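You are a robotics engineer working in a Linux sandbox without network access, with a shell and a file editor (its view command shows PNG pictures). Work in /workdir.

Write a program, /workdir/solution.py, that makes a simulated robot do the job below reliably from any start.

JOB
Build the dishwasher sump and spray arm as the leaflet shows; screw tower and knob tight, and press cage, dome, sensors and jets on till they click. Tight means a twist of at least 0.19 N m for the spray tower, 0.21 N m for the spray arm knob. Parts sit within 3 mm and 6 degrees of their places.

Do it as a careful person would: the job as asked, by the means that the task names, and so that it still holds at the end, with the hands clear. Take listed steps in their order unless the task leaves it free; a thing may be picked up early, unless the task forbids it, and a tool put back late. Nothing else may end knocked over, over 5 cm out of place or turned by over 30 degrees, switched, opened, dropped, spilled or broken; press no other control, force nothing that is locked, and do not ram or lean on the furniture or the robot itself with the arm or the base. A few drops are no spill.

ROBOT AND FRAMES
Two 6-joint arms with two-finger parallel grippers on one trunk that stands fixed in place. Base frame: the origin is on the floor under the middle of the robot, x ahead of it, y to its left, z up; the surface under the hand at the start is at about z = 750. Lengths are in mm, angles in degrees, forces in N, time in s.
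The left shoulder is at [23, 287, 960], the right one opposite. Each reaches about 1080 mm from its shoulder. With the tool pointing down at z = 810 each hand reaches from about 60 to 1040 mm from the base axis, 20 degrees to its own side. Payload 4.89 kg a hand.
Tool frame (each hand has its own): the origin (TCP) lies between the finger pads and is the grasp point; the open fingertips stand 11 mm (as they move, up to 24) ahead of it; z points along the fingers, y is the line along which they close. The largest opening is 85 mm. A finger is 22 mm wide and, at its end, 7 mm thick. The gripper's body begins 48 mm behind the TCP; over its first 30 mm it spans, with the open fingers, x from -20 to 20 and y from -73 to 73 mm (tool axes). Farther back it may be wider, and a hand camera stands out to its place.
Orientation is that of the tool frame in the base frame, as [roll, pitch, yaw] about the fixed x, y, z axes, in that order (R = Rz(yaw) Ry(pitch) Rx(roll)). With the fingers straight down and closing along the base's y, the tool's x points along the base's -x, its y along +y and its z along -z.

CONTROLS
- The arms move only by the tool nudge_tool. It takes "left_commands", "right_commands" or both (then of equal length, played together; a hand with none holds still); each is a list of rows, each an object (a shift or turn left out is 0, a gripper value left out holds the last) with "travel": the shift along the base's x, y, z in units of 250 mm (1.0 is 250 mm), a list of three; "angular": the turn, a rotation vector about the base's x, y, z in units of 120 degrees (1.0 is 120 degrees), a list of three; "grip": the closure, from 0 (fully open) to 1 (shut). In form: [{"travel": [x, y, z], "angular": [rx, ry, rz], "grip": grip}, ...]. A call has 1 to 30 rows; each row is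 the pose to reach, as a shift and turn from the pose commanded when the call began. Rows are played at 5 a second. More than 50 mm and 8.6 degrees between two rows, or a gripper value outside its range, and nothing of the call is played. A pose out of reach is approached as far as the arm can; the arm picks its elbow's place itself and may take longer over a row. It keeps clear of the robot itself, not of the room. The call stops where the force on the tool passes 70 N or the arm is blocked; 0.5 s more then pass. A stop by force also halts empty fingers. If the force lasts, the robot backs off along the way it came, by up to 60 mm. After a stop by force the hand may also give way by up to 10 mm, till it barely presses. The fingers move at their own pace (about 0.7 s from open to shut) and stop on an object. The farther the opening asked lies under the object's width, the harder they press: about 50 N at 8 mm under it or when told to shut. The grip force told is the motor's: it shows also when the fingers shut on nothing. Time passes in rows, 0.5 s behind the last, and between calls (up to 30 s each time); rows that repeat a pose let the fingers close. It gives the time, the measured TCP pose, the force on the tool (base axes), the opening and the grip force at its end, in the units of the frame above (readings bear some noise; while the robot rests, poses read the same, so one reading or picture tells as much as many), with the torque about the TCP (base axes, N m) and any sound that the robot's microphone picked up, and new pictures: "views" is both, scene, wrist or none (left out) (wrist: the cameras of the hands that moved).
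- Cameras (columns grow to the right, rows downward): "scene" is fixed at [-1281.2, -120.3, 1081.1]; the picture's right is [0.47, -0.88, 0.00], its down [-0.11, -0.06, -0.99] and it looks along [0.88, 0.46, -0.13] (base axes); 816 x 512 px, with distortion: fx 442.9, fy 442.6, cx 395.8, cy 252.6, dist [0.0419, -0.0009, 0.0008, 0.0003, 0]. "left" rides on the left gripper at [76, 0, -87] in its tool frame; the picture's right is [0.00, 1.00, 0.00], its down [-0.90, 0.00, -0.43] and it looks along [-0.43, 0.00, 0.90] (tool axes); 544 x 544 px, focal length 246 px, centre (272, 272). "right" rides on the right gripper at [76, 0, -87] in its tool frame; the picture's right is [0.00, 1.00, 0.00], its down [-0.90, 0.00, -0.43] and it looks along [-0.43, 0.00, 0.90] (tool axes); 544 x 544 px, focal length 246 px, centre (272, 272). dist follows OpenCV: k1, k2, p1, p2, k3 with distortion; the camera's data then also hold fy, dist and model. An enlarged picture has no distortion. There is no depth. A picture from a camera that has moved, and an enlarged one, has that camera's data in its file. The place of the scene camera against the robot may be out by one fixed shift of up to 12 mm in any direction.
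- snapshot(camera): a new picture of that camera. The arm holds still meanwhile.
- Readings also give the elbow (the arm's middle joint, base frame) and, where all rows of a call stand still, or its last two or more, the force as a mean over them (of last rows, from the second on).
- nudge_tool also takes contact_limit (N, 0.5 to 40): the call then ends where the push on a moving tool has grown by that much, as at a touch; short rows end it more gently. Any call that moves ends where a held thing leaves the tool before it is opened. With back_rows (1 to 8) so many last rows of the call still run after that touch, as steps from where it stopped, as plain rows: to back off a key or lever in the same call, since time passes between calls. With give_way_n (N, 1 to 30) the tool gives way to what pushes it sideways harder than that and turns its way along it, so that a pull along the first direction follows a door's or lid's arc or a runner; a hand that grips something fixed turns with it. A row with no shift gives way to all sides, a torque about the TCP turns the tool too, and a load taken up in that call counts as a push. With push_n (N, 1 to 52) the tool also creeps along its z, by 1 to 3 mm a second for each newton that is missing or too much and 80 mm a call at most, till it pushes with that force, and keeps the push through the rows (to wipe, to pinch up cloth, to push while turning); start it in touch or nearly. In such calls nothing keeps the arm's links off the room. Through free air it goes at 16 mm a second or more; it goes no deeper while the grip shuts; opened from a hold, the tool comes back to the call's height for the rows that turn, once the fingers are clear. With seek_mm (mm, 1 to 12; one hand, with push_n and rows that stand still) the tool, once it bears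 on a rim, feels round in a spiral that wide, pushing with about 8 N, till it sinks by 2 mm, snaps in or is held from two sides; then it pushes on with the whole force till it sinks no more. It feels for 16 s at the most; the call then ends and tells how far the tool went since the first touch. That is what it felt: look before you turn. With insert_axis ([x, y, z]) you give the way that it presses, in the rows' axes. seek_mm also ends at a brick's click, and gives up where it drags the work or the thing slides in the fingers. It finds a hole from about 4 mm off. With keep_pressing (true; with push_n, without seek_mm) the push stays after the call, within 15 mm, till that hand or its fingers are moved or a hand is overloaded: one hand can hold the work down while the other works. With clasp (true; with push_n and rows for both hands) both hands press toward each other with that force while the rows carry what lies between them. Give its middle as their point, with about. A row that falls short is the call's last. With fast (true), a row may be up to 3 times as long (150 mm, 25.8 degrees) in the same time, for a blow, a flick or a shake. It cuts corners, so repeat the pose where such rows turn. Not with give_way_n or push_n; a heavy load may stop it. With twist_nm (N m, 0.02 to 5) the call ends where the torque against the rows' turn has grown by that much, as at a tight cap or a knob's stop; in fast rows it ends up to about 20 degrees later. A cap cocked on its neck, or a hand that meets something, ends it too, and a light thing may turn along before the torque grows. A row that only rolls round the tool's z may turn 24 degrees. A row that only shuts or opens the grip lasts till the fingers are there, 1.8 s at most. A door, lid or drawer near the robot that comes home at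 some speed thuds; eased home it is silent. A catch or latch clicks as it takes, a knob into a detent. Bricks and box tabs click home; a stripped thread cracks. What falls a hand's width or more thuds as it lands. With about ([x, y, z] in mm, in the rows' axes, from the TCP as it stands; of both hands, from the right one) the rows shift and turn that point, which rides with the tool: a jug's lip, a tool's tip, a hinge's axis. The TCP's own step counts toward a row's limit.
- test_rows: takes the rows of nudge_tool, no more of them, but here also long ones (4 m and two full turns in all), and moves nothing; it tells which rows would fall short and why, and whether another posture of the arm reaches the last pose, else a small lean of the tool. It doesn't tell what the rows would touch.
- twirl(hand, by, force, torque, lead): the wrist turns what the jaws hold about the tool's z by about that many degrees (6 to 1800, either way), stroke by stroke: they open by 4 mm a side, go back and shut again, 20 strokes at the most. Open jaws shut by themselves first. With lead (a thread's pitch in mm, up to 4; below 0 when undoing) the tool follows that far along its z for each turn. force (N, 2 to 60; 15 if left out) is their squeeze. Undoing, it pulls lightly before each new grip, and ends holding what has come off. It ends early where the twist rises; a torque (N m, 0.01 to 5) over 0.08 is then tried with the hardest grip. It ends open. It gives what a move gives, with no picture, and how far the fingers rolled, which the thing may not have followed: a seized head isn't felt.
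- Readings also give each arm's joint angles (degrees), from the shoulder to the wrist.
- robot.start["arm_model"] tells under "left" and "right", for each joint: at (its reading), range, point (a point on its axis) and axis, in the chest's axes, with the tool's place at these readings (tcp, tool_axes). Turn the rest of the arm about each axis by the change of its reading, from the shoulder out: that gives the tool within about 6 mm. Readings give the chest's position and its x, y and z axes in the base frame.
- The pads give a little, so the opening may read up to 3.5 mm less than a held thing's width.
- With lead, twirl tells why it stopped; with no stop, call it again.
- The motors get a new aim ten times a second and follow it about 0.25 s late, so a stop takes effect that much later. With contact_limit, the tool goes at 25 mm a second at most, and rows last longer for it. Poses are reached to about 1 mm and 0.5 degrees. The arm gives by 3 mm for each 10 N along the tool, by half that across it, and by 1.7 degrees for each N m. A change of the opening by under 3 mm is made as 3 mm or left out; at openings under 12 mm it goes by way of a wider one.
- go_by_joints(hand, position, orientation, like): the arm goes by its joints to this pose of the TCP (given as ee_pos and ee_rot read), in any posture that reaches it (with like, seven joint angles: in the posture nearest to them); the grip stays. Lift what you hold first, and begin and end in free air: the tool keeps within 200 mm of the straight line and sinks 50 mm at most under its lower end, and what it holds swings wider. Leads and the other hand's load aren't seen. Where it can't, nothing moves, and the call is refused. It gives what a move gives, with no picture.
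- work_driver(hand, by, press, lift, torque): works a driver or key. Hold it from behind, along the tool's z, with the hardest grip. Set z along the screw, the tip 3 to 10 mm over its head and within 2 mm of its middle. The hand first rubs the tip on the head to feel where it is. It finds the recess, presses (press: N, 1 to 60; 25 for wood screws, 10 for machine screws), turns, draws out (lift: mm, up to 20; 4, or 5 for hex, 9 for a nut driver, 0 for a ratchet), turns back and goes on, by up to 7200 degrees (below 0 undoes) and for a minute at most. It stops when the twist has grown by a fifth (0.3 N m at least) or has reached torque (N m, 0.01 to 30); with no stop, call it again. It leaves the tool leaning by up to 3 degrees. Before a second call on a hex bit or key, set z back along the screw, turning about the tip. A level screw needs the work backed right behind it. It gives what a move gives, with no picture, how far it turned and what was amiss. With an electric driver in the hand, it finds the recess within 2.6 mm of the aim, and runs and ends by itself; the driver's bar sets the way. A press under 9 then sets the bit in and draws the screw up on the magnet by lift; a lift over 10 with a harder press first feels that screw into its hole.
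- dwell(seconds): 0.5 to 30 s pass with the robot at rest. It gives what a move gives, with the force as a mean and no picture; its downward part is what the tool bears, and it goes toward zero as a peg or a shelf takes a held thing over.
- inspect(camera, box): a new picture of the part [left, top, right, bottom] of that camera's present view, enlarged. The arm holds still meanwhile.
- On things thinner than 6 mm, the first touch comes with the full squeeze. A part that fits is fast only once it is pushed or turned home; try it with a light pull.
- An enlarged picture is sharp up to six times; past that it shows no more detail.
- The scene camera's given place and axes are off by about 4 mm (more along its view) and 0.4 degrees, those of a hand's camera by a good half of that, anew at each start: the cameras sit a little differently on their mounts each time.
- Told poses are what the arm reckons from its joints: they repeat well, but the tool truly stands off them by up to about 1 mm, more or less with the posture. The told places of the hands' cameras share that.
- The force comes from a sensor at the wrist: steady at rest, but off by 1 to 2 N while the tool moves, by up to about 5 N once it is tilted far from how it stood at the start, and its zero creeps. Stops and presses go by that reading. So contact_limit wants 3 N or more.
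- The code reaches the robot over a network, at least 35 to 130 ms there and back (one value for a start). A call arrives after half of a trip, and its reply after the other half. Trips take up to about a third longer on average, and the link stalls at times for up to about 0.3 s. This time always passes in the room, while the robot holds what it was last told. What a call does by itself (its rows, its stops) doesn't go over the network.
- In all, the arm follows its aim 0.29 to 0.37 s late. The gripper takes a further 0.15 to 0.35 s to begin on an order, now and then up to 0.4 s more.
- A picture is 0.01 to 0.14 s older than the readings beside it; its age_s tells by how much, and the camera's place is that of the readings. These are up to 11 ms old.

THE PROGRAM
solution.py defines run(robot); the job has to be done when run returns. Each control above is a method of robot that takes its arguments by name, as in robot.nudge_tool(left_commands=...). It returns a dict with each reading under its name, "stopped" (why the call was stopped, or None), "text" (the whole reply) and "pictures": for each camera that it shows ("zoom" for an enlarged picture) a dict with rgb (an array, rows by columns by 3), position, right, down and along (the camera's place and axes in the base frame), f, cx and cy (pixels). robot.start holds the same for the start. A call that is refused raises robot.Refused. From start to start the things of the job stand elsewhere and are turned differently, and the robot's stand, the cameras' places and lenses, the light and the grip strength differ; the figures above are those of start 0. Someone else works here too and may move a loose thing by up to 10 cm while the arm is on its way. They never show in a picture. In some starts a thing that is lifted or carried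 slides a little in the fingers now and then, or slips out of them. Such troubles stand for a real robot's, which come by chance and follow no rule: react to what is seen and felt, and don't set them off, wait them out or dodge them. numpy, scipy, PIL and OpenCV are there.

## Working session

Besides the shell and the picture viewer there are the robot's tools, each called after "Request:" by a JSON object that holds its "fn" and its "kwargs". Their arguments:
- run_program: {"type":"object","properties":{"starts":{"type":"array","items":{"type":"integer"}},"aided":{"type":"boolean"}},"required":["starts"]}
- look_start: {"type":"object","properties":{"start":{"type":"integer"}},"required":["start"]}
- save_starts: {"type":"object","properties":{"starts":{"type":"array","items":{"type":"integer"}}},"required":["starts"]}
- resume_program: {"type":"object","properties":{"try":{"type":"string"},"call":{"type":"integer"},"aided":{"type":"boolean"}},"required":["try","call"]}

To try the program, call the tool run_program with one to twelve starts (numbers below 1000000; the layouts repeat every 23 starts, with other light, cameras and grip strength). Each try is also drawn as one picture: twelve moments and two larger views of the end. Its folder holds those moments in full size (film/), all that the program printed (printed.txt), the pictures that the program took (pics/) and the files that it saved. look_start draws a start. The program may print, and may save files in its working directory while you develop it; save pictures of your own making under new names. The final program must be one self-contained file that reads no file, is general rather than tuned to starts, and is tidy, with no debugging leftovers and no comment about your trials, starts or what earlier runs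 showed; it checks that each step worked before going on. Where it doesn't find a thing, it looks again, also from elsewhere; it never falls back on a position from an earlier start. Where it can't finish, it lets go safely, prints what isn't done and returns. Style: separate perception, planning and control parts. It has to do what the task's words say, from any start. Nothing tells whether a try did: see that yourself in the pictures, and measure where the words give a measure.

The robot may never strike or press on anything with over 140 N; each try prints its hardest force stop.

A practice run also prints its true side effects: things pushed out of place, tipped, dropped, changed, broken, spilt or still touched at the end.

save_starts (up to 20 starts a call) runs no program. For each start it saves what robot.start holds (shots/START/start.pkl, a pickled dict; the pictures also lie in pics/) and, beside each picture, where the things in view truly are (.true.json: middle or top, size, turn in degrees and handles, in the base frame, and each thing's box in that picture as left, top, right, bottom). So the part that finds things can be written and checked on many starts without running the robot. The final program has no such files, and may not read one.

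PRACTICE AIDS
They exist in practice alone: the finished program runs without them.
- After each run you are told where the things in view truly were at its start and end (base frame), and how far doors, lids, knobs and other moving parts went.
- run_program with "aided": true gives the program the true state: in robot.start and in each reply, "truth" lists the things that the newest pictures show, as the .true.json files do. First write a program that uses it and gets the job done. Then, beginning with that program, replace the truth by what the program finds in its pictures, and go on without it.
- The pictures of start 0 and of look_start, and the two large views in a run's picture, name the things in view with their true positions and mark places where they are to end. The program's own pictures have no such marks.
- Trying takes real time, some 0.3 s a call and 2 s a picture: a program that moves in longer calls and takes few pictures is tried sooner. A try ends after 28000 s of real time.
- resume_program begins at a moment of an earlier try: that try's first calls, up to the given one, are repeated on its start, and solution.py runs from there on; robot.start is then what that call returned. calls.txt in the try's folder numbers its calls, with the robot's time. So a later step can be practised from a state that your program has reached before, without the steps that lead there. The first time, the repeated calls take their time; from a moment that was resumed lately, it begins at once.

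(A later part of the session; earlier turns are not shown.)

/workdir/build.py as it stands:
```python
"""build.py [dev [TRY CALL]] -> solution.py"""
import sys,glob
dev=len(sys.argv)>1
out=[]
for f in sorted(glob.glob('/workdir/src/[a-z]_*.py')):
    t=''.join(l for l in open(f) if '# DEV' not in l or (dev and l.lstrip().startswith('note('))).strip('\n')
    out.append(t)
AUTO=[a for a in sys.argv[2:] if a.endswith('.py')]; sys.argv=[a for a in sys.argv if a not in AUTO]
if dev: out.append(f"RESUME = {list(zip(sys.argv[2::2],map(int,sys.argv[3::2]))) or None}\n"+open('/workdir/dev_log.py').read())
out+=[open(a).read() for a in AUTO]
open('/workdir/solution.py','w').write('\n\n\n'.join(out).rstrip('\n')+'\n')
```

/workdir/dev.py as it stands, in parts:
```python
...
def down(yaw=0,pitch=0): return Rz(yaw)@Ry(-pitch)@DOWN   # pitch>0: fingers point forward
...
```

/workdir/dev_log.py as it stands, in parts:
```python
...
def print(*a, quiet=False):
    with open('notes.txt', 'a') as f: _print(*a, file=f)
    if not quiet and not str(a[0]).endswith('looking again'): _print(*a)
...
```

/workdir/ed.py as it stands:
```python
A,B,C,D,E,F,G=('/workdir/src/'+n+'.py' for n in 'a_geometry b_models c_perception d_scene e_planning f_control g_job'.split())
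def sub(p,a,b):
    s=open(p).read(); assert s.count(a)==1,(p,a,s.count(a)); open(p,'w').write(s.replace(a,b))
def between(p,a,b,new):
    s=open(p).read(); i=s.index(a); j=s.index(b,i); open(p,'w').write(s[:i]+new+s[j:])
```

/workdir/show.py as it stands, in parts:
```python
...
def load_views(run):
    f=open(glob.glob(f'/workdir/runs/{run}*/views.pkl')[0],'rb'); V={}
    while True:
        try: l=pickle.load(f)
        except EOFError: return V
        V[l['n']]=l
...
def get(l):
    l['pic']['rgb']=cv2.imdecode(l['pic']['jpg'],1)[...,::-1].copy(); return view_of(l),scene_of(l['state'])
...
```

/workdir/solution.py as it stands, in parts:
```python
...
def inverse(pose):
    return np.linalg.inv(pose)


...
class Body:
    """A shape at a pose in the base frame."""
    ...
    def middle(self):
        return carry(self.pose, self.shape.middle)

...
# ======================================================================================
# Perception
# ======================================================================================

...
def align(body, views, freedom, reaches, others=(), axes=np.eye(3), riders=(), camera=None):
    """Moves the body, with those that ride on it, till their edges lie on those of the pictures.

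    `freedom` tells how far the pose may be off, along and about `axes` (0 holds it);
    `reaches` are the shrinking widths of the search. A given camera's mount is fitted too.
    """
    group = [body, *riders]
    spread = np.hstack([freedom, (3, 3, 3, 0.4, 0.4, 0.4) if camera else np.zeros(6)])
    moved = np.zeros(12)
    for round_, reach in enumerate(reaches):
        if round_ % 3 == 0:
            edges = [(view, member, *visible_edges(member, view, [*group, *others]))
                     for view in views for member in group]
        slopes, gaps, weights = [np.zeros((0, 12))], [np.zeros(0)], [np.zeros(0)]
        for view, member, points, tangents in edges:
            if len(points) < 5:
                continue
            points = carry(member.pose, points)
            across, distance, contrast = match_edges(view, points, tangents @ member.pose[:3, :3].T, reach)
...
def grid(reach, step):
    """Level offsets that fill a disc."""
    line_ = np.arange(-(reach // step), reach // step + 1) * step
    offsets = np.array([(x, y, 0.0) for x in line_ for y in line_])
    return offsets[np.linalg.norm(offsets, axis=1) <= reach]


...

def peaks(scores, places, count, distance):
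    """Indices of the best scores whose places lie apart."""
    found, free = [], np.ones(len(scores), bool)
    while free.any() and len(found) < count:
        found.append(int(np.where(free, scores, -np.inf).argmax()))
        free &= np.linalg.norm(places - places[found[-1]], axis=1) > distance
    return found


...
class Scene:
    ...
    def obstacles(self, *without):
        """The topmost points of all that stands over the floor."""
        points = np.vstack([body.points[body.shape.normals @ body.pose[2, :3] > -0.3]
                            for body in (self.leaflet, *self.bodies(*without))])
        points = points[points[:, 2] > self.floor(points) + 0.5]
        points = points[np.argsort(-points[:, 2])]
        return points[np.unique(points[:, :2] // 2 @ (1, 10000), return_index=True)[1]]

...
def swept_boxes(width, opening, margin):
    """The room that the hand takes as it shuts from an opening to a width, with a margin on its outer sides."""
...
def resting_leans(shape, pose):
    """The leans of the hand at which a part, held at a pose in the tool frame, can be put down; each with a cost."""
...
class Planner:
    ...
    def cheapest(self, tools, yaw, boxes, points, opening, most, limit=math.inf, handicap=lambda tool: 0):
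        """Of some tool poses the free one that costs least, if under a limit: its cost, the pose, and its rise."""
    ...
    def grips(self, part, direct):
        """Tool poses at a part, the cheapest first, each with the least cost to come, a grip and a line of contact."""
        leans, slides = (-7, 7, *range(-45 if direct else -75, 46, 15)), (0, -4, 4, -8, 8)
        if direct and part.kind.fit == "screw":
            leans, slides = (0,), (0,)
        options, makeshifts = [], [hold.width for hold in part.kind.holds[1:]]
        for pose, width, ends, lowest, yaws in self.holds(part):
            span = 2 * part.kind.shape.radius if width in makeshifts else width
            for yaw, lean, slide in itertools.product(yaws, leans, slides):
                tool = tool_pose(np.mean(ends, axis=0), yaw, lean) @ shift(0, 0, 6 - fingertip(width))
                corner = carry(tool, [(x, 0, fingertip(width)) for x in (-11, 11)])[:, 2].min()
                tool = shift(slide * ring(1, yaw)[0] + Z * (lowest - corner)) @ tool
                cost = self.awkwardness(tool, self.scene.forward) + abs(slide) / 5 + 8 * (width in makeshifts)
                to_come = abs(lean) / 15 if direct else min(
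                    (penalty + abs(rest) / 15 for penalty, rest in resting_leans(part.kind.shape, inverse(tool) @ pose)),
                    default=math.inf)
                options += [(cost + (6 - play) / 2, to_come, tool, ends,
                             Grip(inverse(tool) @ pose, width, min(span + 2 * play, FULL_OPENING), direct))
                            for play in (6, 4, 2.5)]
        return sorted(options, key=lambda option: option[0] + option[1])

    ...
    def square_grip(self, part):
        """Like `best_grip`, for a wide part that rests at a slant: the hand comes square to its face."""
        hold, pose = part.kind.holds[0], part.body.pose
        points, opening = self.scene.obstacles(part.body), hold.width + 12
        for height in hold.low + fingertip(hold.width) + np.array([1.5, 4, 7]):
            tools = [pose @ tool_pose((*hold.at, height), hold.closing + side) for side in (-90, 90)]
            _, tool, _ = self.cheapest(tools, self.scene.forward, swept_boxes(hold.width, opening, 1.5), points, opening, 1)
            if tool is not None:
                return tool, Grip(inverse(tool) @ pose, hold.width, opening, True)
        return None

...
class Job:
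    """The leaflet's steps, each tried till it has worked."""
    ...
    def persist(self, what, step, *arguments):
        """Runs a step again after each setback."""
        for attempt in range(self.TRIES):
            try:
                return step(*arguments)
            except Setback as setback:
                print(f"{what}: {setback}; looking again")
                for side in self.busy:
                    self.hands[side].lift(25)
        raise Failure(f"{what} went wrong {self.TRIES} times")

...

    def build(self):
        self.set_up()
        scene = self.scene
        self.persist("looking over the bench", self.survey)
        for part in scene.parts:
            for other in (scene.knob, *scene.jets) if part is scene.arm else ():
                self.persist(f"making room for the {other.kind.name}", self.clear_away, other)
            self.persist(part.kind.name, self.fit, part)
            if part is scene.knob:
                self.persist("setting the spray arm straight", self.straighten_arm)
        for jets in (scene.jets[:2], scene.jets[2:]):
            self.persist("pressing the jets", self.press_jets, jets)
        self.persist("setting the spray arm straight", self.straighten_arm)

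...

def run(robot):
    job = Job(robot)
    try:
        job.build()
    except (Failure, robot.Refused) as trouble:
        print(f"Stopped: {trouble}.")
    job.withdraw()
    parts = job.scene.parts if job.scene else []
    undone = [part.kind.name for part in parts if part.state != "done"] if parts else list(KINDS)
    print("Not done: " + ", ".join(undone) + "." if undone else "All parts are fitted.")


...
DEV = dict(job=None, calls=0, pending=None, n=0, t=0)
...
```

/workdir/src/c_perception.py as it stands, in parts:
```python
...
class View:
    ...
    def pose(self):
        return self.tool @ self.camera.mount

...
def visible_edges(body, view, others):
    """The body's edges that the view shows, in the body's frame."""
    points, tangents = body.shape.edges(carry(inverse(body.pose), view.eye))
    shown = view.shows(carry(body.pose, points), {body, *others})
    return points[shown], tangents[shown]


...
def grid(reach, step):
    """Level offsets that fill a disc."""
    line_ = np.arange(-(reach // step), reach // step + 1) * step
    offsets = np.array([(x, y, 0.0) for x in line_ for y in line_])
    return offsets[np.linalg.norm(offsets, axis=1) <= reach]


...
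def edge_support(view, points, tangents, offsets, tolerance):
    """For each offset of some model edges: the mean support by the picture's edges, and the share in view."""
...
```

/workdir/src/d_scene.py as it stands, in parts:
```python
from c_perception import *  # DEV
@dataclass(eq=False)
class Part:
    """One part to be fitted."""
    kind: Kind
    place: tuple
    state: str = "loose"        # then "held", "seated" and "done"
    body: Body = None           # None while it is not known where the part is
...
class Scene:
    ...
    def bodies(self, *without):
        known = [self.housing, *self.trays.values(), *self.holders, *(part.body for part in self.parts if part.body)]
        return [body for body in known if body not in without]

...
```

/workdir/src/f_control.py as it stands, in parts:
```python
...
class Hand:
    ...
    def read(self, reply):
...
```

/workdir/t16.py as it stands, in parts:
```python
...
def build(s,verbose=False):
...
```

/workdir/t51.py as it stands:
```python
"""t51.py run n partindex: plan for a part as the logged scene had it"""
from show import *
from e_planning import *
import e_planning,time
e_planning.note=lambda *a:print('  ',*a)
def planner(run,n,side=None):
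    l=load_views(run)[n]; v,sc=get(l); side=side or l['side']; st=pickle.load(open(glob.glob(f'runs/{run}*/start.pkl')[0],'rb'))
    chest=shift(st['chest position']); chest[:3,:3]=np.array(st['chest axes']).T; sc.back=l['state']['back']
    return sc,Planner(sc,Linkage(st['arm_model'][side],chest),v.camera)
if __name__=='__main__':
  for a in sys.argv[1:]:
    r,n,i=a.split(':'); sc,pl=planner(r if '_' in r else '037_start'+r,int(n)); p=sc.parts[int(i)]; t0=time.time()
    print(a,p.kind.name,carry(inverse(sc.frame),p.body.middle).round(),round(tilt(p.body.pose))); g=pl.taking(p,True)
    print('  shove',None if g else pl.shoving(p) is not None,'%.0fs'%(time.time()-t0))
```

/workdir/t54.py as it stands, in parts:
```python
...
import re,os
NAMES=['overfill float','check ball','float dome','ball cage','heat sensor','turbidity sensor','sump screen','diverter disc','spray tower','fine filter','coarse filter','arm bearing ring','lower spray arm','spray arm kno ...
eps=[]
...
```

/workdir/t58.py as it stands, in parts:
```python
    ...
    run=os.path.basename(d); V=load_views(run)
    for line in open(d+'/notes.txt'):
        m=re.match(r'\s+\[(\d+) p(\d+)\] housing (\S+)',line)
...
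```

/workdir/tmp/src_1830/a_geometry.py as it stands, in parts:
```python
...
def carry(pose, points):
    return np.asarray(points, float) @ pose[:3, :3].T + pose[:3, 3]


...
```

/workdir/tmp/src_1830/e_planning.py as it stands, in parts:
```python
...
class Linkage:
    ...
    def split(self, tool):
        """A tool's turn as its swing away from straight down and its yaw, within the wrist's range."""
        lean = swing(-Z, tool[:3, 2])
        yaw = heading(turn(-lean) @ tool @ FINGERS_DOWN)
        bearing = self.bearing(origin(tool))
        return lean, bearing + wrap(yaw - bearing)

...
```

View /workdir/runs/040_start182/film.png

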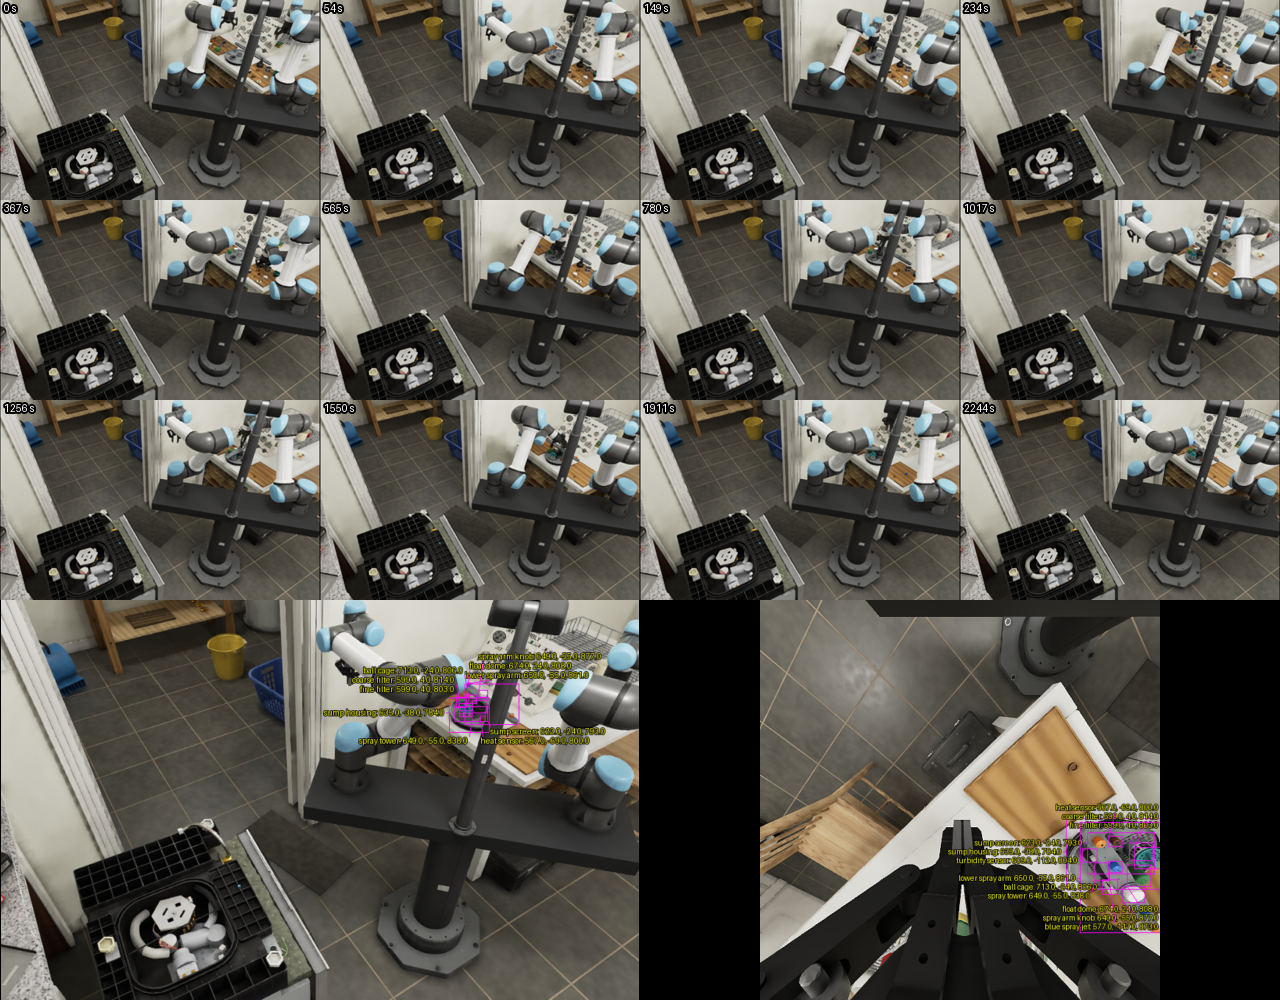

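```bash
cd /workdir; export OMP_NUM_THREADS=1 OPENBLAS_NUM_THREADS=1; grep -n "SPRAY_ARM = " -B6 -A6 src/b_models.py; cat > t59.py <<'E'
from show import *
import os,re
for d in sorted(glob.glob('runs/03[789]_start*'))[int(sys.argv[1])::2]:
    run=os.path.basename(d); V=load_views(run); out=[]
    txt=open(d+'/notes.txt').read()
    if '== spray arm call' not in txt: continue
    txt=txt.split('== spray arm call')[1].split('\n== ')[0]
    for n,what in re.findall(r'p(\d+)\] (seated|grip spray arm)',txt):
        n=int(n)
        if n not in V: continue
        v,sc=get(V[n]); b=sc.arm.body; t=[t for t in V[n]['truth'] if t['name']=='lower spray arm']
        if b is None or not t: continue
        e,tg=visible_edges(b,v,sc.bodies(b)); k=(e[:,2]>14.5)&(np.hypot(*e[:,:2].T)>60)
        s=edge_support(v,carry(b.pose,e[k]),tg[k]@b.pose[:3,:3].T,grid(2,.5),0.4)[0].max() if k.sum()>10 else -1
        out.append('%s%s %.2f (%d)'%('DOWN ' if t[0]['tilt']>90 else '',what[:4],s,k.sum()))
    print(run[4:],' | '.join(out),flush=True)
E
(timeout 500 python3 t59.py 0 > tmp/a.txt 2>&1 &  timeout 500 python3 t59.py 1 > tmp/b.txt 2>&1; wait); sort tmp/a.txt tmp/b.txt | cut -c1-190
```

```text
68-COARSE_FILTER = Shape(
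69-    Lathe("teal", [(19.3, 0), (20.5, 1.2), (20.5, 30), (27, 30), (27, 34), (26.2, 35)]),
70-    block("teal", (-20, 20), (-4, 4), (35, 49)),
71-    step=2.5)
72-BEARING_RING = Shape(
73-    Lathe("gold", [(14.3, 0), (15, 0.7), (15, 7.2), (14.3, 8)], bore=(8.5, 1, 8), chamfer=1.2), step=1.5)
74:SPRAY_ARM = Shape(
75-    Lathe("grey", [(22, 0), (22, 17), (21, 18)], bore=(8.6, 0, 18)),
76-    *(Prism("grey", [(side * (x - inset), half * (y - inset)) for x, y in BLADE_OUTLINE for half in (-1, 1)], low, high)
77-      for side in (-1, 1) for inset, low, high in ((0, 3, 12), (2, 12, 14))),
78-    *(Lathe("grey", [(4.5, 14), (4.5, 19.8), (3.3, 21)], (x, 0), (2, 20.9, 21)) for x in NIPPLES),
79-    step=2.5)
80-KNOB = Shape(Lathe("white", [(16, 0), (16, 14.7), (14.7, 16)], bore=(8.2, 0, 11)))
start138 grip 0.52 (228)
start140 grip 0.49 (228) | grip 0.24 (171) | seat 0.46 (171)
start141 grip 0.38 (228) | seat 0.54 (171)
start143 grip 0.45 (228)
start144 grip 0.53 (228) | seat 0.08 (171)
start145 grip 0.50 (228)
start146 grip 0.35 (228)
start154 grip 0.41 (228) | seat 0.45 (171)
start155 grip 0.53 (228)
start158 
start160 grip 0.55 (228) | seat 0.56 (171)
start161 grip 0.51 (228)
start162 grip 0.39 (228) | seat 0.56 (171)
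start163 grip 0.45 (228)
start164 grip 0.41 (228) | seat 0.52 (171)
start165 grip 0.51 (228)
start166 grip 0.51 (228) | seat 0.46 (171)
start167 grip 0.40 (228) | grip 0.23 (228) | seat 0.38 (171)
start168 grip 0.48 (228) | seat 0.40 (171)
start169 grip 0.34 (228) | seat 0.51 (171)
start170 grip 0.51 (228) | grip 0.34 (226) | seat 0.10 (171)
start171 grip 0.38 (228) | seat 0.31 (171)
start172 grip 0.39 (228) | seat 0.49 (171)
start173 grip 0.51 (228) | seat 0.56 (171)
start174 grip 0.47 (228) | seat 0.47 (171)
start175 grip 0.50 (228) | seat 0.53 (171)
start176 grip 0.33 (228) | seat 0.50 (171)
start177 grip 0.34 (228) | seat 0.49 (171)
start178 grip 0.50 (228) | seat 0.54 (228)
start179 grip 0.50 (228) | seat 0.54 (171)
start180 grip 0.33 (228) | seat 0.45 (171)
start181 grip 0.42 (228) | seat 0.47 (171)
start182 grip 0.45 (228) | seat 0.48 (171)
start183 grip 0.40 (228) | seat 0.51 (171)
```

```bash
cd /workdir; cat src/a_geometry.py; sed -n '1,/^class Kind/p' src/b_models.py
```

```text
"""Builds the dishwasher sump and spray arm, step by step as the leaflet shows.

The file has five parts: geometry, models of the things, perception (hand cameras only),
planning (grips, viewpoints, clearance) and control, followed by the job itself.
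Lengths are in mm, angles in degrees, forces in N; poses are 4 x 4 matrices.
"""
import functools
import itertools
import math
from dataclasses import dataclass, replace

import cv2
import numpy as np
from scipy.optimize import linear_sum_assignment
from scipy.spatial import ConvexHull, cKDTree
from scipy.spatial.transform import Rotation

# ======================================================================================
# Geometry
# ======================================================================================

X, Y, Z = np.eye(3)
def note(*things): pass  # DEV


def unit(vectors):
    vectors = np.asarray(vectors, float)
    return vectors / np.maximum(np.linalg.norm(vectors, axis=-1, keepdims=True), 1e-9)


def shift(*offset):
    pose = np.eye(4)
    pose[:3, 3] = np.hstack(offset)
    return pose


def turn(vector, about=None):
    """Pose that turns by a rotation vector, about the origin or a given point."""
    pose = np.eye(4)
    pose[:3, :3] = cv2.Rodrigues(np.radians(np.asarray(vector, float)))[0]
    if about is not None:
        pose[:3, 3] = about - pose[:3, :3] @ about
    return pose


def inverse(pose):
    return np.linalg.inv(pose)


def carry(pose, points):
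    return np.asarray(points, float) @ pose[:3, :3].T + pose[:3, 3]


def origin(pose):
    return pose[:3, 3].copy()


def rotation_vector(pose):
    return Rotation.from_matrix(pose[:3, :3]).as_rotvec(degrees=True)


def heading(pose):
    """Direction of a pose's x axis, seen from above."""
    return math.degrees(math.atan2(pose[1, 0], pose[0, 0]))


def tilt(pose):
    """Angle between a pose's z axis and the vertical."""
    return math.degrees(math.acos(np.clip(pose[2, 2], -1, 1)))


def wrap(angle, period=360):
    return (angle + period / 2) % period - period / 2


def swing(start, end):
    """Rotation vector of the shortest turn from one direction to another."""
    axis = np.cross(start, end)
    if np.linalg.norm(axis) < 1e-9:
        axis = np.cross(start, X if abs(start[0]) < 0.9 else Y)
    return unit(axis) * math.degrees(math.acos(np.clip(np.dot(start, end), -1, 1)))


def level(pose):
    """The same pose with its z axis swung to the vertical."""
    return turn(swing(pose[:3, 2], Z), origin(pose)) @ pose


def ring(count, start=0.0):
    """Level unit vectors, evenly spread over a full turn."""
    angles = np.radians(start) + np.arange(count) * 2 * math.pi / count
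    return np.stack([np.cos(angles), np.sin(angles), np.zeros(count)], axis=1)


def line(start, end, step):
    """Points along a line, the ends left out, and the line's direction at each."""
    count = max(1, round(np.linalg.norm(end - start) / step))
    points = start + (np.arange(count)[:, None] + 0.5) / count * (end - start)
    return points, np.tile(unit(end - start), (count, 1))


def circle(centre, radius, step):
    """Points of a level circle and its tangents."""
    spokes = ring(int(np.clip(2 * math.pi * radius / step, 12, 160)))
    return centre + radius * spokes, np.cross(Z, spokes)


def room_at(place, points):
    """The distance from a place to the nearest of some points, seen from above."""
    return np.hypot(*(points - place)[:, :2].T).min()


def stacked(pairs):
    """Joins a list of (points, directions)."""
    return tuple(np.vstack(column) for column in zip(*pairs))


class Lathe:
    """Solid of revolution about a vertical axis.

    The outline lists (radius, height) from the foot up. A bore (radius, from, to) is hollow,
    and widens at its upper end by the chamfer.
    """

    def __init__(self, colour, outline, at=(0, 0), bore=None, chamfer=0):
        self.colour, self.bore, self.chamfer = colour, bore, chamfer
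        self.radii, self.heights = np.array(outline, float).T
        self.foot = np.array([*at, 0.0])
        self.centre = self.foot + Z * (self.heights[0] + self.heights[-1]) / 2
        self.reach = math.hypot(self.radii.max(), np.ptp(self.heights) / 2)

    def contains(self, points, skin):
        radius = np.hypot(points[..., 0] - self.foot[0], points[..., 1] - self.foot[1])
        height = points[..., 2]
        inside = (radius < np.interp(height, self.heights, self.radii) - skin) \
            & (height > self.heights[0] + skin) & (height < self.heights[-1] - skin)
        if self.bore:
            width, low, high = self.bore
            width = width + np.clip(height - high + self.chamfer, 0, self.chamfer)
            inside &= (radius > width + skin) | (height < low - skin) | (height > high + skin)
        return inside

    def edges(self, eye, step):
        """Creases, and the outline as seen from the eye: points and tangents."""
        corners = list(zip(self.radii, self.heights))
        rims = [corner for corner in corners if corner[0] > 0]
        if self.bore:
            width, low, high = self.bore
            rims += sorted({(width, low), (width, high - self.chamfer), (width + self.chamfer, high)})
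        found = [circle(self.foot + Z * height, radius, step) for radius, height in rims]
        sight = eye - self.foot
        distance, bearing = math.hypot(*sight[:2]) + 1e-6, math.atan2(sight[1], sight[0])
        for (r0, z0), (r1, z1) in zip(corners, corners[1:]):
            if z1 - z0 < 2:
                continue
            cosine = (r0 + (r1 - r0) / (z1 - z0) * (sight[2] - z0)) / distance
            for side in (-1, 1) if abs(cosine) < 0.98 else ():
                angle = bearing + side * math.acos(cosine)
                spoke = np.array([math.cos(angle), math.sin(angle), 0])
                found.append(line(self.foot + r0 * spoke + z0 * Z, self.foot + r1 * spoke + z1 * Z, step))
        return stacked(found)

    def surface(self, step):
        """Points spread over the outside, and the normals there."""
        bore, low, high = self.bore or (0, math.inf, -math.inf)
        corners = [(bore if low <= self.heights[0] else 0, self.heights[0]),
                   *zip(self.radii, self.heights),
                   (bore if high >= self.heights[-1] else 0, self.heights[-1])]
        found = []
        for start, end in zip(np.array(corners), np.array(corners[1:])):
            if np.linalg.norm(end - start) < 0.1:
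                continue
            for (radius, height), (outward, upward) in zip(*line(start, end, step)):
                spokes = ring(max(3, round(2 * math.pi * radius / step)), 7 * height)
                found.append((self.foot + radius * spokes + height * Z, upward * spokes - outward * Z))
        return stacked(found)


class Sphere(Lathe):
    """Ball that rests on the origin; its only edge is its outline."""

    def __init__(self, colour, radius):
        angles = np.linspace(0, math.pi, 9)
        super().__init__(colour, radius * np.column_stack([np.sin(angles), 1 - np.cos(angles)]))

    def edges(self, eye, step):
        radius, facing = self.radii.max(), turn(swing(Z, unit(eye - self.centre)))
        sine = radius / np.linalg.norm(eye - self.centre)
        points, tangents = circle(Z * radius * sine, radius * math.sqrt(1 - sine ** 2), step)
        return self.centre + carry(facing, points), carry(facing, tangents)


class Prism:
    """Upright prism over a convex outline, with round holes (x, y, radius) through it."""

    def __init__(self, colour, outline, low, high, holes=()):
        self.colour, self.low, self.high, self.holes = colour, low, high, holes
        outline = cv2.convexHull(np.array(outline, np.float32), clockwise=False)[:, 0].astype(float)
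        self.corners = np.column_stack([outline, np.zeros(len(outline))])
        self.sides = list(zip(self.corners, np.roll(self.corners, -1, axis=0)))
        self.normals = np.array([unit(np.cross(end - start, Z)) for start, end in self.sides])
        self.offsets = (self.normals * self.corners).sum(axis=1)
        self.centre = (self.corners.min(axis=0) + self.corners.max(axis=0) + Z * (low + high)) / 2
        self.reach = np.linalg.norm(self.corners + Z * low - self.centre, axis=1).max()

    def covers(self, points, skin):
        inside = (points @ self.normals.T < self.offsets - skin).all(axis=-1)
        for x, y, radius in self.holes:
            inside &= np.hypot(points[..., 0] - x, points[..., 1] - y) > radius + skin
        return inside

    def contains(self, points, skin):
        return self.covers(points, skin) & (points[..., 2] > self.low + skin) & (points[..., 2] < self.high - skin)

    def edges(self, eye, step):
        found = []
        for height in (self.low, self.high):
            found += [line(start + Z * height, end + Z * height, step) for start, end in self.sides]
            found += [circle(np.array([x, y, height]), radius, step) for x, y, radius in self.holes]
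        if len(self.corners) == 4:
            found += [line(corner + Z * self.low, corner + Z * self.high, step) for corner in self.corners]
        return stacked(found)

    def surface(self, step):
        low, high = self.corners.min(axis=0), self.corners.max(axis=0)
        xs, ys, zs = (line(a * X, b * X, step)[0][:, 0]
                      for a, b in zip((*low[:2], self.low), (*high[:2], self.high)))
        face = np.array([(x, y, 0) for x in xs for y in ys])
        face = face[self.covers(face, 0)]
        found = [(face + Z * height, np.tile(Z * side, (len(face), 1)))
                 for height, side in ((self.low, -1), (self.high, 1))]
        for (start, end), normal in zip(self.sides, self.normals):
            for height in zs:
                points = line(start + Z * height, end + Z * height, step)[0]
                found.append((points, np.tile(normal, (len(points), 1))))
        return stacked(found)


def block(colour, xs, ys, zs):
    return Prism(colour, list(itertools.product(xs, ys)), *zs)


class Shape:
    """Solids that make up one rigid thing; its origin lies under the middle of its foot."""

    def __init__(self, *solids, step=2.0):
        self.solids, self.step = solids, step
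        faces = [solid.surface(step) for solid in solids]
        points, normals = stacked(faces)
        colours = np.repeat([solid.colour for solid in solids], [len(face[0]) for face in faces])
        outer = ~self.contains(points + 0.3 * normals, 0)
        self.points, self.normals, self.colours = points[outer], normals[outer], colours[outer]
        self.colour = max(sorted(set(self.colours)), key=list(self.colours).count)
        self.height = self.points[:, 2].max()
        self.radius = np.hypot(*self.points[:, :2].T).max()
        self.wide = self.radius > 45
        self.middle = Z * self.height / 2
        self.reach = np.linalg.norm(self.points - self.middle, axis=1).max()
        foot = np.hypot(*self.points[self.points[:, 2] < 0.3, :2].T).max(initial=0)
        self.tipping = math.degrees(math.atan2(min(foot, 40), self.points[:, 2].mean()))

    def fallen(self):
        """The tilts at which it may lie on a level top, other than upright."""
        hull = ConvexHull(self.points[:, ::2])
        lengths = np.linalg.norm(np.diff(hull.points[hull.simplices], axis=1)[:, 0], axis=1)
        tilts = 10 * np.round(np.degrees(np.arccos(-hull.equations[:, 1])) / 10)
        return [angle for angle in range(60, 180, 10) if lengths[tilts == angle].sum() > 8] + [180]

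    def contains(self, points, skin):
        return np.any([solid.contains(points, skin) for solid in self.solids], axis=0)

    def edges(self, eye):
        points, tangents = stacked([solid.edges(eye, self.step * 0.75) for solid in self.solids])
        outer = ~self.contains(points, 0.2)
        return points[outer], tangents[outer]

    def hides(self, points, eye):
        """Which of the points lie behind the shape, seen from the eye."""
        hidden = np.zeros(len(points), bool)
        rays = unit(eye - points)
        for solid in self.solids:
            offset = solid.centre - points
            along = (offset * rays).sum(axis=1)
            chord = solid.reach ** 2 - (offset ** 2).sum(axis=1) + along ** 2
            chord = np.sqrt(np.maximum(chord, 0))
            near, far = np.maximum(along - chord, 0.5), along + chord
            open_rays = np.nonzero((far > near) & ~hidden)[0]
            fractions = np.linspace(0, 1, int(np.clip(2 * solid.reach, 16, 48))) ** 1.6
            depths = near[open_rays, None] + (far - near)[open_rays, None] * fractions
            probes = points[open_rays, None] + depths[..., None] * rays[open_rays, None]
            hidden[open_rays] = solid.contains(probes, 0.15).any(axis=1)
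        return hidden


@dataclass(eq=False)
class Body:
    """A shape at a pose in the base frame."""
    shape: Shape
    pose: np.ndarray

    @property
    def middle(self):
        return carry(self.pose, self.shape.middle)

    @property
    def points(self):
        return carry(self.pose, self.shape.points)

    def hides(self, points, eye):
        local = inverse(self.pose)
        return self.shape.hides(carry(local, points), carry(local, eye))
from a_geometry import *  # DEV
# ======================================================================================
# Models of the things and of the hand
# ======================================================================================

WELL, BOSS, FLOAT_PIN, BALL_CUP = (0, -56), (0, 22), (-70, -22), (-68, 40)
HEAT_PORT, TURBIDITY_PORT = (72, -20), (68, 40)
NIPPLES = (-175, -95, 95, 175)
BLADE_OUTLINE = ((14, 20), (70, 20), (196, 13.8), (206, 9.5), (210, 2.5))

# Colours against the housing's grey: log red/green, log blue/green, their spread, range of log brightness.
PALETTE = {
    "black": (0.03, -0.04, 0.14, -2.5, -0.75), "blue": (-0.39, 0.5, 0.2, -1.0, 0.1),
    "brass": (0.3, -0.85, 0.2, -1.2, 0.1), "brown": (0.5, -0.27, 0.13, -1.5, -0.3),
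    "cream": (0.07, -0.2, 0.08, -0.3, 0.6), "gold": (0.27, -0.87, 0.17, -1.0, 0.1),
    "green": (-0.5, -0.44, 0.17, -1.2, 0.0), "grey": (-0.01, 0.0, 0.08, -0.8, 0.15),
    "mesh": (0.05, -0.07, 0.13, -1.2, -0.05), "orange": (0.65, -0.72, 0.17, -0.9, 0.1),
    "red": (1.15, -0.13, 0.25, -1.3, -0.2), "steel": (0.03, -0.03, 0.15, -1.0, 0.6),
    "teal": (-0.62, 0.02, 0.18, -1.3, -0.1), "white": (0.04, -0.04, 0.1, -0.1, 0.8),
    "wood": (0.29, -0.43, 0.1, -1.0, 0.1), "yellow": (0.14, -0.92, 0.18, -0.7, 0.3)}
PLAIN_COLOURS = ("black", "grey", "mesh", "white")

HOUSING = Shape(
    Lathe("grey", [(108, 30), (108, 42), (107.2, 43)], bore=(103.8, 35, 43)),
    Lathe("grey", [(27.5, 35), (27.5, 52.3), (26.8, 53)], WELL, (24.5, 35, 53)),
    Lathe("grey", [(22, 35), (22, 56), (21, 57)], BOSS, (18.6, 49, 57)),
    Lathe("grey", [(3, 49), (3, 64.5), (1.6, 66)], BOSS),
    Lathe("grey", [(14.1, 35), (14.1, 47)], TURBIDITY_PORT, (10.9, 35, 47)),
    Lathe("grey", [(9.55, 35), (9.55, 47)], HEAT_PORT, (6.4, 35, 47)),
    Lathe("grey", [(16, 35), (16, 41), (13, 41), (13, 48), (12, 49)], BALL_CUP, (10, 43, 49)),
    Lathe("grey", [(18.5, 35), (18.5, 39), (15.5, 39), (15.5, 45), (14.7, 46)], FLOAT_PIN),
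    Lathe("grey", [(4, 46), (4, 66.6), (2.6, 68)], FLOAT_PIN),
    step=3.0)

FLOAT = Shape(Lathe("yellow", [(12, 0), (13, 1), (13, 19), (12, 20)], bore=(4.5, 0, 20), chamfer=1.2))
BALL = Shape(Sphere("red", 9.5), step=1.5)
DOME = Shape(Lathe("green", [(17.5, 0), (18.5, 1.2), (18.5, 31), (16.9, 34), (0, 35)], bore=(16, 0, 31)))
CAGE = Shape(Lathe("white", [(16, 0), (16, 24), (15.2, 25)], bore=(13.4, 0, 22)))
HEAT_SENSOR = Shape(
    Lathe("brass", [(5, 0), (6, 1), (6, 4.8)]),
    Lathe("black", [(6, 4.8), (6, 6.6)]),
    Lathe("brass", [(6, 6.6), (6, 10)]),
    Lathe("brown", [(9, 10), (9, 23), (8, 24)]),
    *(block("steel", (x - 0.4, x + 0.4), (-2.4, 2.4), (24, 29)) for x in (-3, 3)),
    step=1.5)
TURBIDITY_SENSOR = Shape(
    Lathe("brass", [(9.5, 0), (10.5, 1), (10.5, 10)]),
    Lathe("black", [(14, 10), (14, 23), (13, 24)]),
    block("white", (-7, 7), (-4.5, 4.5), (24, 31)))
SCREEN = Shape(
    Prism("mesh", np.vstack([42 * ring(40) - 37 * Y, 37.5 * ring(40) + 41 * Y])[:, :2], 0, 1.5,
          holes=((0, -37, 28), (0, 41, 22.6))),
    block("black", (-20, 20), (-1, 5), (1.5, 14)),
    step=3.0)
DIVERTER = Shape(
    Prism("cream", 18 * ring(36)[:, :2], 0, 3, holes=((12, 0, 4), (0, 0, 3.5))),
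    Lathe("cream", [(7, 3), (7, 20), (6, 21)], bore=(3.5, 3, 21)))
TOWER = Shape(
    Lathe("black", [(27.5, 0), (27.5, 17), (26.7, 18), (19, 18), (19, 21.5), (15, 25), (15, 43), (14, 44),
                    (8, 44), (8, 77.3), (6.3, 79)], bore=(22.5, 0, 12)),
    step=2.5)
FINE_FILTER = Shape(
    Lathe("white", [(23, 0), (23, 1.6)]),
    Lathe("grey", [(23, 1.6), (23, 2)]),
    Lathe("mesh", [(23.7, 2), (23.7, 34)], bore=(21, 2, 34)),
    *(Lathe("white", [(24, low), (24, low + 5)], bore=(23.6, low, low + 5)) for low in (1, 29)),
    step=2.5)
COARSE_FILTER = Shape(
    Lathe("teal", [(19.3, 0), (20.5, 1.2), (20.5, 30), (27, 30), (27, 34), (26.2, 35)]),
    block("teal", (-20, 20), (-4, 4), (35, 49)),
    step=2.5)
BEARING_RING = Shape(
    Lathe("gold", [(14.3, 0), (15, 0.7), (15, 7.2), (14.3, 8)], bore=(8.5, 1, 8), chamfer=1.2), step=1.5)
SPRAY_ARM = Shape(
    Lathe("grey", [(22, 0), (22, 17), (21, 18)], bore=(8.6, 0, 18)),
    *(Prism("grey", [(side * (x - inset), half * (y - inset)) for x, y in BLADE_OUTLINE for half in (-1, 1)], low, high)
      for side in (-1, 1) for inset, low, high in ((0, 3, 12), (2, 12, 14))),
    *(Lathe("grey", [(4.5, 14), (4.5, 19.8), (3.3, 21)], (x, 0), (2, 20.9, 21)) for x in NIPPLES),
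    step=2.5)
KNOB = Shape(Lathe("white", [(16, 0), (16, 14.7), (14.7, 16)], bore=(8.2, 0, 11)))
ORANGE_JET, BLUE_JET = (Shape(Lathe(colour, [(8.5, 0), (8.5, 11.5), (4.5, 15)], bore=(4.7, 0, 9)), step=1.5)
                        for colour in ("orange", "blue"))

TRAY_SIZE, TRAY_FLOOR, TRAY_RIM = np.array([250.0, 238.0]), 8.0, 13.0
TRAY = Shape(
    block("wood", (-122, 122), (-116, 116), (0, TRAY_FLOOR)),
    *(block("wood", (side * 122, side * 125), (-119, 119), (0, TRAY_RIM)) for side in (-1, 1)),
    *(block("wood", (-122, 122), (side * 116, side * 119), (0, TRAY_RIM)) for side in (-1, 1)),
    step=4.0)
HOLDERS = {"left": (Shape(Lathe("wood", [(12.5, 0), (12.5, 4)], bore=(10, 0, 4))), (-92, -78)),
           "right": (Shape(Lathe("wood", [(10, 0), (10, 6)], bore=(7, 0, 6))), (0, -82))}
LEAFLET = Shape(block("white", (-260, 260), (0, 4), (0, 300)), step=8.0)

# The bench, in the housing's frame: x to the right, y toward the leaflet.
TABLE_HEIGHT, DECK_HEIGHT = 750, 35
SIDES = {"left": -1, "right": 1}
TRAY_OFFSET, BENCH_WIDTH, BENCH_FRONT, BENCH_BACK = 260, 430, -190, 210
LEAFLET_LEAN, LEAFLET_GAP, WALL_GAP = 30, 52, 31


@dataclass(frozen=True)
class Hold:
    """Where the pads may bear on a part: its width there, and from which height to which."""
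    width: float
    low: float
    high: float
    closing: float = None       # the direction to close along, unless the part is round there
    at: tuple = (0, 0)


@dataclass(frozen=True, eq=False)
class Kind:
```

```bash
cd /workdir; python3 build.py; awk 'length>120{print FILENAME":"FNR": "length}' solution.py; python3 - <<'E'
import ast,re,collections
src=open('solution.py').read(); t=ast.parse(src)
words=collections.Counter(re.findall(r'[A-Za-z_]\w*',src))
defs=set()
for n in ast.walk(t):
    if isinstance(n,(ast.FunctionDef,ast.ClassDef)): defs.add(n.name)
    if isinstance(n,ast.alias): defs.add((n.asname or n.name).split('.')[0])
for n in t.body:
    if isinstance(n,ast.Assign):
        for x in ast.walk(n.targets[0]):
            if isinstance(x,ast.Name): defs.add(x.id)
loads=collections.Counter([n.id for n in ast.walk(t) if isinstance(n,ast.Name) and isinstance(n.ctx,ast.Load)]+[n.attr for n in ast.walk(t) if isinstance(n,ast.Attribute) and isinstance(n.ctx,ast.Load)])
print('unused',sorted(d for d in defs if not loads[d]))
print('attrs stored, never loaded',{n.attr for n in ast.walk(t) if isinstance(n,ast.Attribute) and isinstance(n.ctx,ast.Store) and not loads[n.attr]})
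for f in ast.walk(t):
    if isinstance(f,ast.FunctionDef):
        st={n.id for n in ast.walk(f) if isinstance(n,ast.Name) and isinstance(n.ctx,ast.Store)}|{a.arg for a in f.args.args}
        ld={n.id for n in ast.walk(f) if isinstance(n,ast.Name) and isinstance(n.ctx,ast.Load)}
        u=st-ld-{'_','self'}
        if u: print(f.name,u)
import builtins
g=defs|set(dir(builtins))|{n.id for n in ast.walk(t) if isinstance(n,ast.Name) and isinstance(n.ctx,ast.Store)}|{n.arg for n in ast.walk(t) if isinstance(n,ast.arg)}|{n.name for n in ast.walk(t) if isinstance(n,ast.ExceptHandler)}
print('undefined',{n.id for n in ast.walk(t) if isinstance(n,ast.Name) and n.id not in g})
E
awk 'length>120 && !/# DEV/{print FILENAME":"FNR": "$0}' src/*.py
```

```text
solution.py:743: 124
solution.py:797: 121
solution.py:833: 122
solution.py:1525: 122
solution.py:1594: 122
solution.py:1610: 121
solution.py:1618: 121
solution.py:1651: 124
solution.py:1657: 121
solution.py:2135: 122
unused ['run']
attrs stored, never loaded set()
edges {'eye'}
persist {'attempt'}
undefined set()
src/c_perception.py:239:             support, _ = edge_support(view, carry(body.pose, points), tangents @ body.pose[:3, :3].T, np.zeros((1, 3)), 0.7)
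src/c_perception.py:293:     support, _ = edge_support(view, carry(body.pose, edges), tangents @ body.pose[:3, :3].T, np.zeros((1, 3)), tolerance)
src/c_perception.py:329:     body.pose = max(poses, key=lambda pose: sum(score(Body(body.shape, pose), view, others, tolerance) for view in views))
src/e_planning.py:222:         return self.cheapest([pose @ inverse(grip.pose) for pose in poses], yaw, boxes, points, grip.opening, most, limit)
src/e_planning.py:291:                 yield pose, np.ptp(spread), [middle - 5 * Z, middle + 3 * Z], middle[2] - 7, closing + np.array([-90, 90])
src/e_planning.py:307:                     (penalty + abs(rest) / 15 for penalty, rest in resting_leans(part.kind.shape, inverse(tool) @ pose)),
src/e_planning.py:315:         """The tool's pose and the grip to take a part with, to seat it or else to put it down; None if there is none."""
src/e_planning.py:349:             _, tool, _ = self.cheapest(tools, self.scene.forward, swept_boxes(hold.width, opening, 1.5), points, opening, 1)
src/e_planning.py:355:         """How to take a loose part: so that it can be seated, if that is wanted and can be done, else to put it down."""
src/f_control.py:433:         """Closes the fingers to an opening on a part that turns on the tower; gives the twist that the free hand read."""
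```

```bash
cd /workdir; export OMP_NUM_THREADS=1 OPENBLAS_NUM_THREADS=1; python3 - <<'E'
from ed import *
sub(A,'''The file has five parts: geometry, models of the things, perception (hand cameras only),
planning (grips, viewpoints, clearance) and control, followed by the job itself.
''','''The file's parts: geometry; models of the things and of the hand; perception (hand cameras only),
of single things and of the whole bench; planning (grips, viewpoints, clearance); control; the job.
''')
sub(C,"# Perception\n","# Perception: finding and fitting things in pictures\n")
sub(D,"""from c_perception import *  # DEV
""","""from c_perception import *  # DEV
# ======================================================================================
# Perception: keeping track of the bench
# ======================================================================================


""")
sub(C,'''def peaks(scores''','''def outline_support(view, pose, points, tangents, tolerance):
    """The mean support by the picture's edges for some edges of a body at a pose."""
    return edge_support(view, carry(pose, points), tangents @ pose[:3, :3].T, np.zeros((1, 3)), tolerance)[0][0]


def peaks(scores''')
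sub(C,'''            support, _ = edge_support(view, carry(body.pose, points), tangents @ body.pose[:3, :3].T, np.zeros((1, 3)), 0.7)
            found.append((support[0], body))
''','''            found.append((outline_support(view, body.pose, points, tangents, 0.7), body))
''')
sub(C,'''    support, _ = edge_support(view, carry(body.pose, edges), tangents @ body.pose[:3, :3].T, np.zeros((1, 3)), tolerance)
    return len(edges) * (support[0] - 0.2)
''','''    return len(edges) * (outline_support(view, body.pose, edges, tangents, tolerance) - 0.2)
''')
sub(C,'''    body.pose = max(poses, key=lambda pose: sum(score(Body(body.shape, pose), view, others, tolerance) for view in views))
''','''    scores = [sum(score(Body(body.shape, pose), view, others, tolerance) for view in views) for pose in poses]
    body.pose = poses[np.argmax(scores)]
''')
sub(C,'''    line_ = np.arange(-(reach // step), reach // step + 1) * step
    offsets = np.array([(x, y, 0.0) for x in line_ for y in line_])''','''    marks = np.arange(-(reach // step), reach // step + 1) * step
    offsets = np.array([(x, y, 0.0) for x in marks for y in marks])''')
sub(C,'''    for round_, reach in enumerate(reaches):
        if round_ % 3 == 0:''','''    for index, reach in enumerate(reaches):
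        if index % 3 == 0:''')
sub(E,'''        return self.cheapest([pose @ inverse(grip.pose) for pose in poses], yaw, boxes, points, grip.opening, most, limit)
''','''        tools = [pose @ inverse(grip.pose) for pose in poses]
        return self.cheapest(tools, yaw, boxes, points, grip.opening, most, limit)
''')
sub(E,'''                yield pose, np.ptp(spread), [middle - 5 * Z, middle + 3 * Z], middle[2] - 7, closing + np.array([-90, 90])
''','''                ends = [middle - 5 * Z, middle + 3 * Z]
                yield pose, np.ptp(spread), ends, middle[2] - 7, (closing - 90, closing + 90)
''')
sub(E,'''                to_come = abs(lean) / 15 if direct else min(
                    (penalty + abs(rest) / 15 for penalty, rest in resting_leans(part.kind.shape, inverse(tool) @ pose)),
                    default=math.inf)
''','''                rests = [(0, lean)] if direct else resting_leans(part.kind.shape, inverse(tool) @ pose)
                to_come = min((penalty + abs(rest) / 15 for penalty, rest in rests), default=math.inf)
''')
sub(E,'''"""The tool's pose and the grip to take a part with, to seat it or else to put it down; None if there is none."""''','''"""The tool's pose and the grip to take a part with, to seat it or else to put it down; or None."""''')
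sub(E,'''        points, opening = self.scene.obstacles(part.body), hold.width + 12
''','''        points, opening = self.scene.obstacles(part.body), hold.width + 12
        boxes = swept_boxes(hold.width, opening, 1.5)
''')
sub(E,"self.cheapest(tools, self.scene.forward, swept_boxes(hold.width, opening, 1.5), points, opening, 1)","self.cheapest(tools, self.scene.forward, boxes, points, opening, 1)")
sub(E,'''"""How to take a loose part: so that it can be seated, if that is wanted and can be done, else to put it down."""''','''"""How to take a loose part: to seat it, if that is wanted and can be done, else to put it down."""''')
sub(F,'''"""Closes the fingers to an opening on a part that turns on the tower; gives the twist that the free hand read."""''','''"""Closes the fingers to an opening on the tower or the knob; gives the twist that the free hand read."""''')
sub(G,'''        """Runs a step again after each setback."""
        for attempt in range(self.TRIES):
            try:
                return step(*arguments)
            except Setback as setback:
''','''        """Runs a step again after each setback; a refused call or a picture that cannot be fitted counts as one."""
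        for _ in range(self.TRIES):
            try:
                return step(*arguments)
            except (Setback, self.robot.Refused, ValueError, cv2.error) as setback:
''')
sub(G,'''    def build(self):
''','''    def build(self):
        """The whole job, in the leaflet's order."""
''')
sub(G,'''def run(robot):
    job = Job(robot)''','''def run(robot):
    """Does the job, takes the hands away and tells what is left undone."""
    job = Job(robot)''')
E
python3 build.py; awk 'length>120{print FILENAME":"FNR": "length}' solution.py; grep -n "DEV\|note(" solution.py; python3 -c "import solution"; wc solution.py; sed -n 18,26p solution.py; python3 t51.py 039_start182:158:17 039_start172:46:4; timeout 300 python3 t16.py 92 2>&1 | tail -12 | cut -c1-160
```

```text
  2578  15854 132424 solution.py
# ======================================================================================
# Geometry
# ======================================================================================

X, Y, Z = np.eye(3)


def unit(vectors):
    vectors = np.asarray(vectors, float)
039_start182:158:17 blue jet [-395.  -41.    8.] 0
   grip blue jet 10.08665141764189 (29, 45.48607319978157, np.float64(30.0), array([ 9.95, -0.  , 27.89]))
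  shove None 1s
039_start172:46:4 heat sensor [257. -92.  16.] 90
   grip heat sensor 26.830005636215258 (np.float64(38.11055983343431), -77.30894547901889, np.float64(0.0), array([ 4.25, 11.98, 17.67]))
  shove None 1s
92 t8 27 14 bad [('heat sensor', 6.3, 73)] low [('spray arm', np.float64(0.6), 0), ('fine filter', np.float64(0.53), 0), ('heat sensor', np.float64(0.16), 73)]
```

```bash
cd /workdir; cp solution.py tmp/final_v1.py; cp -r src tmp/src_v1
```

```text
(no output)
```

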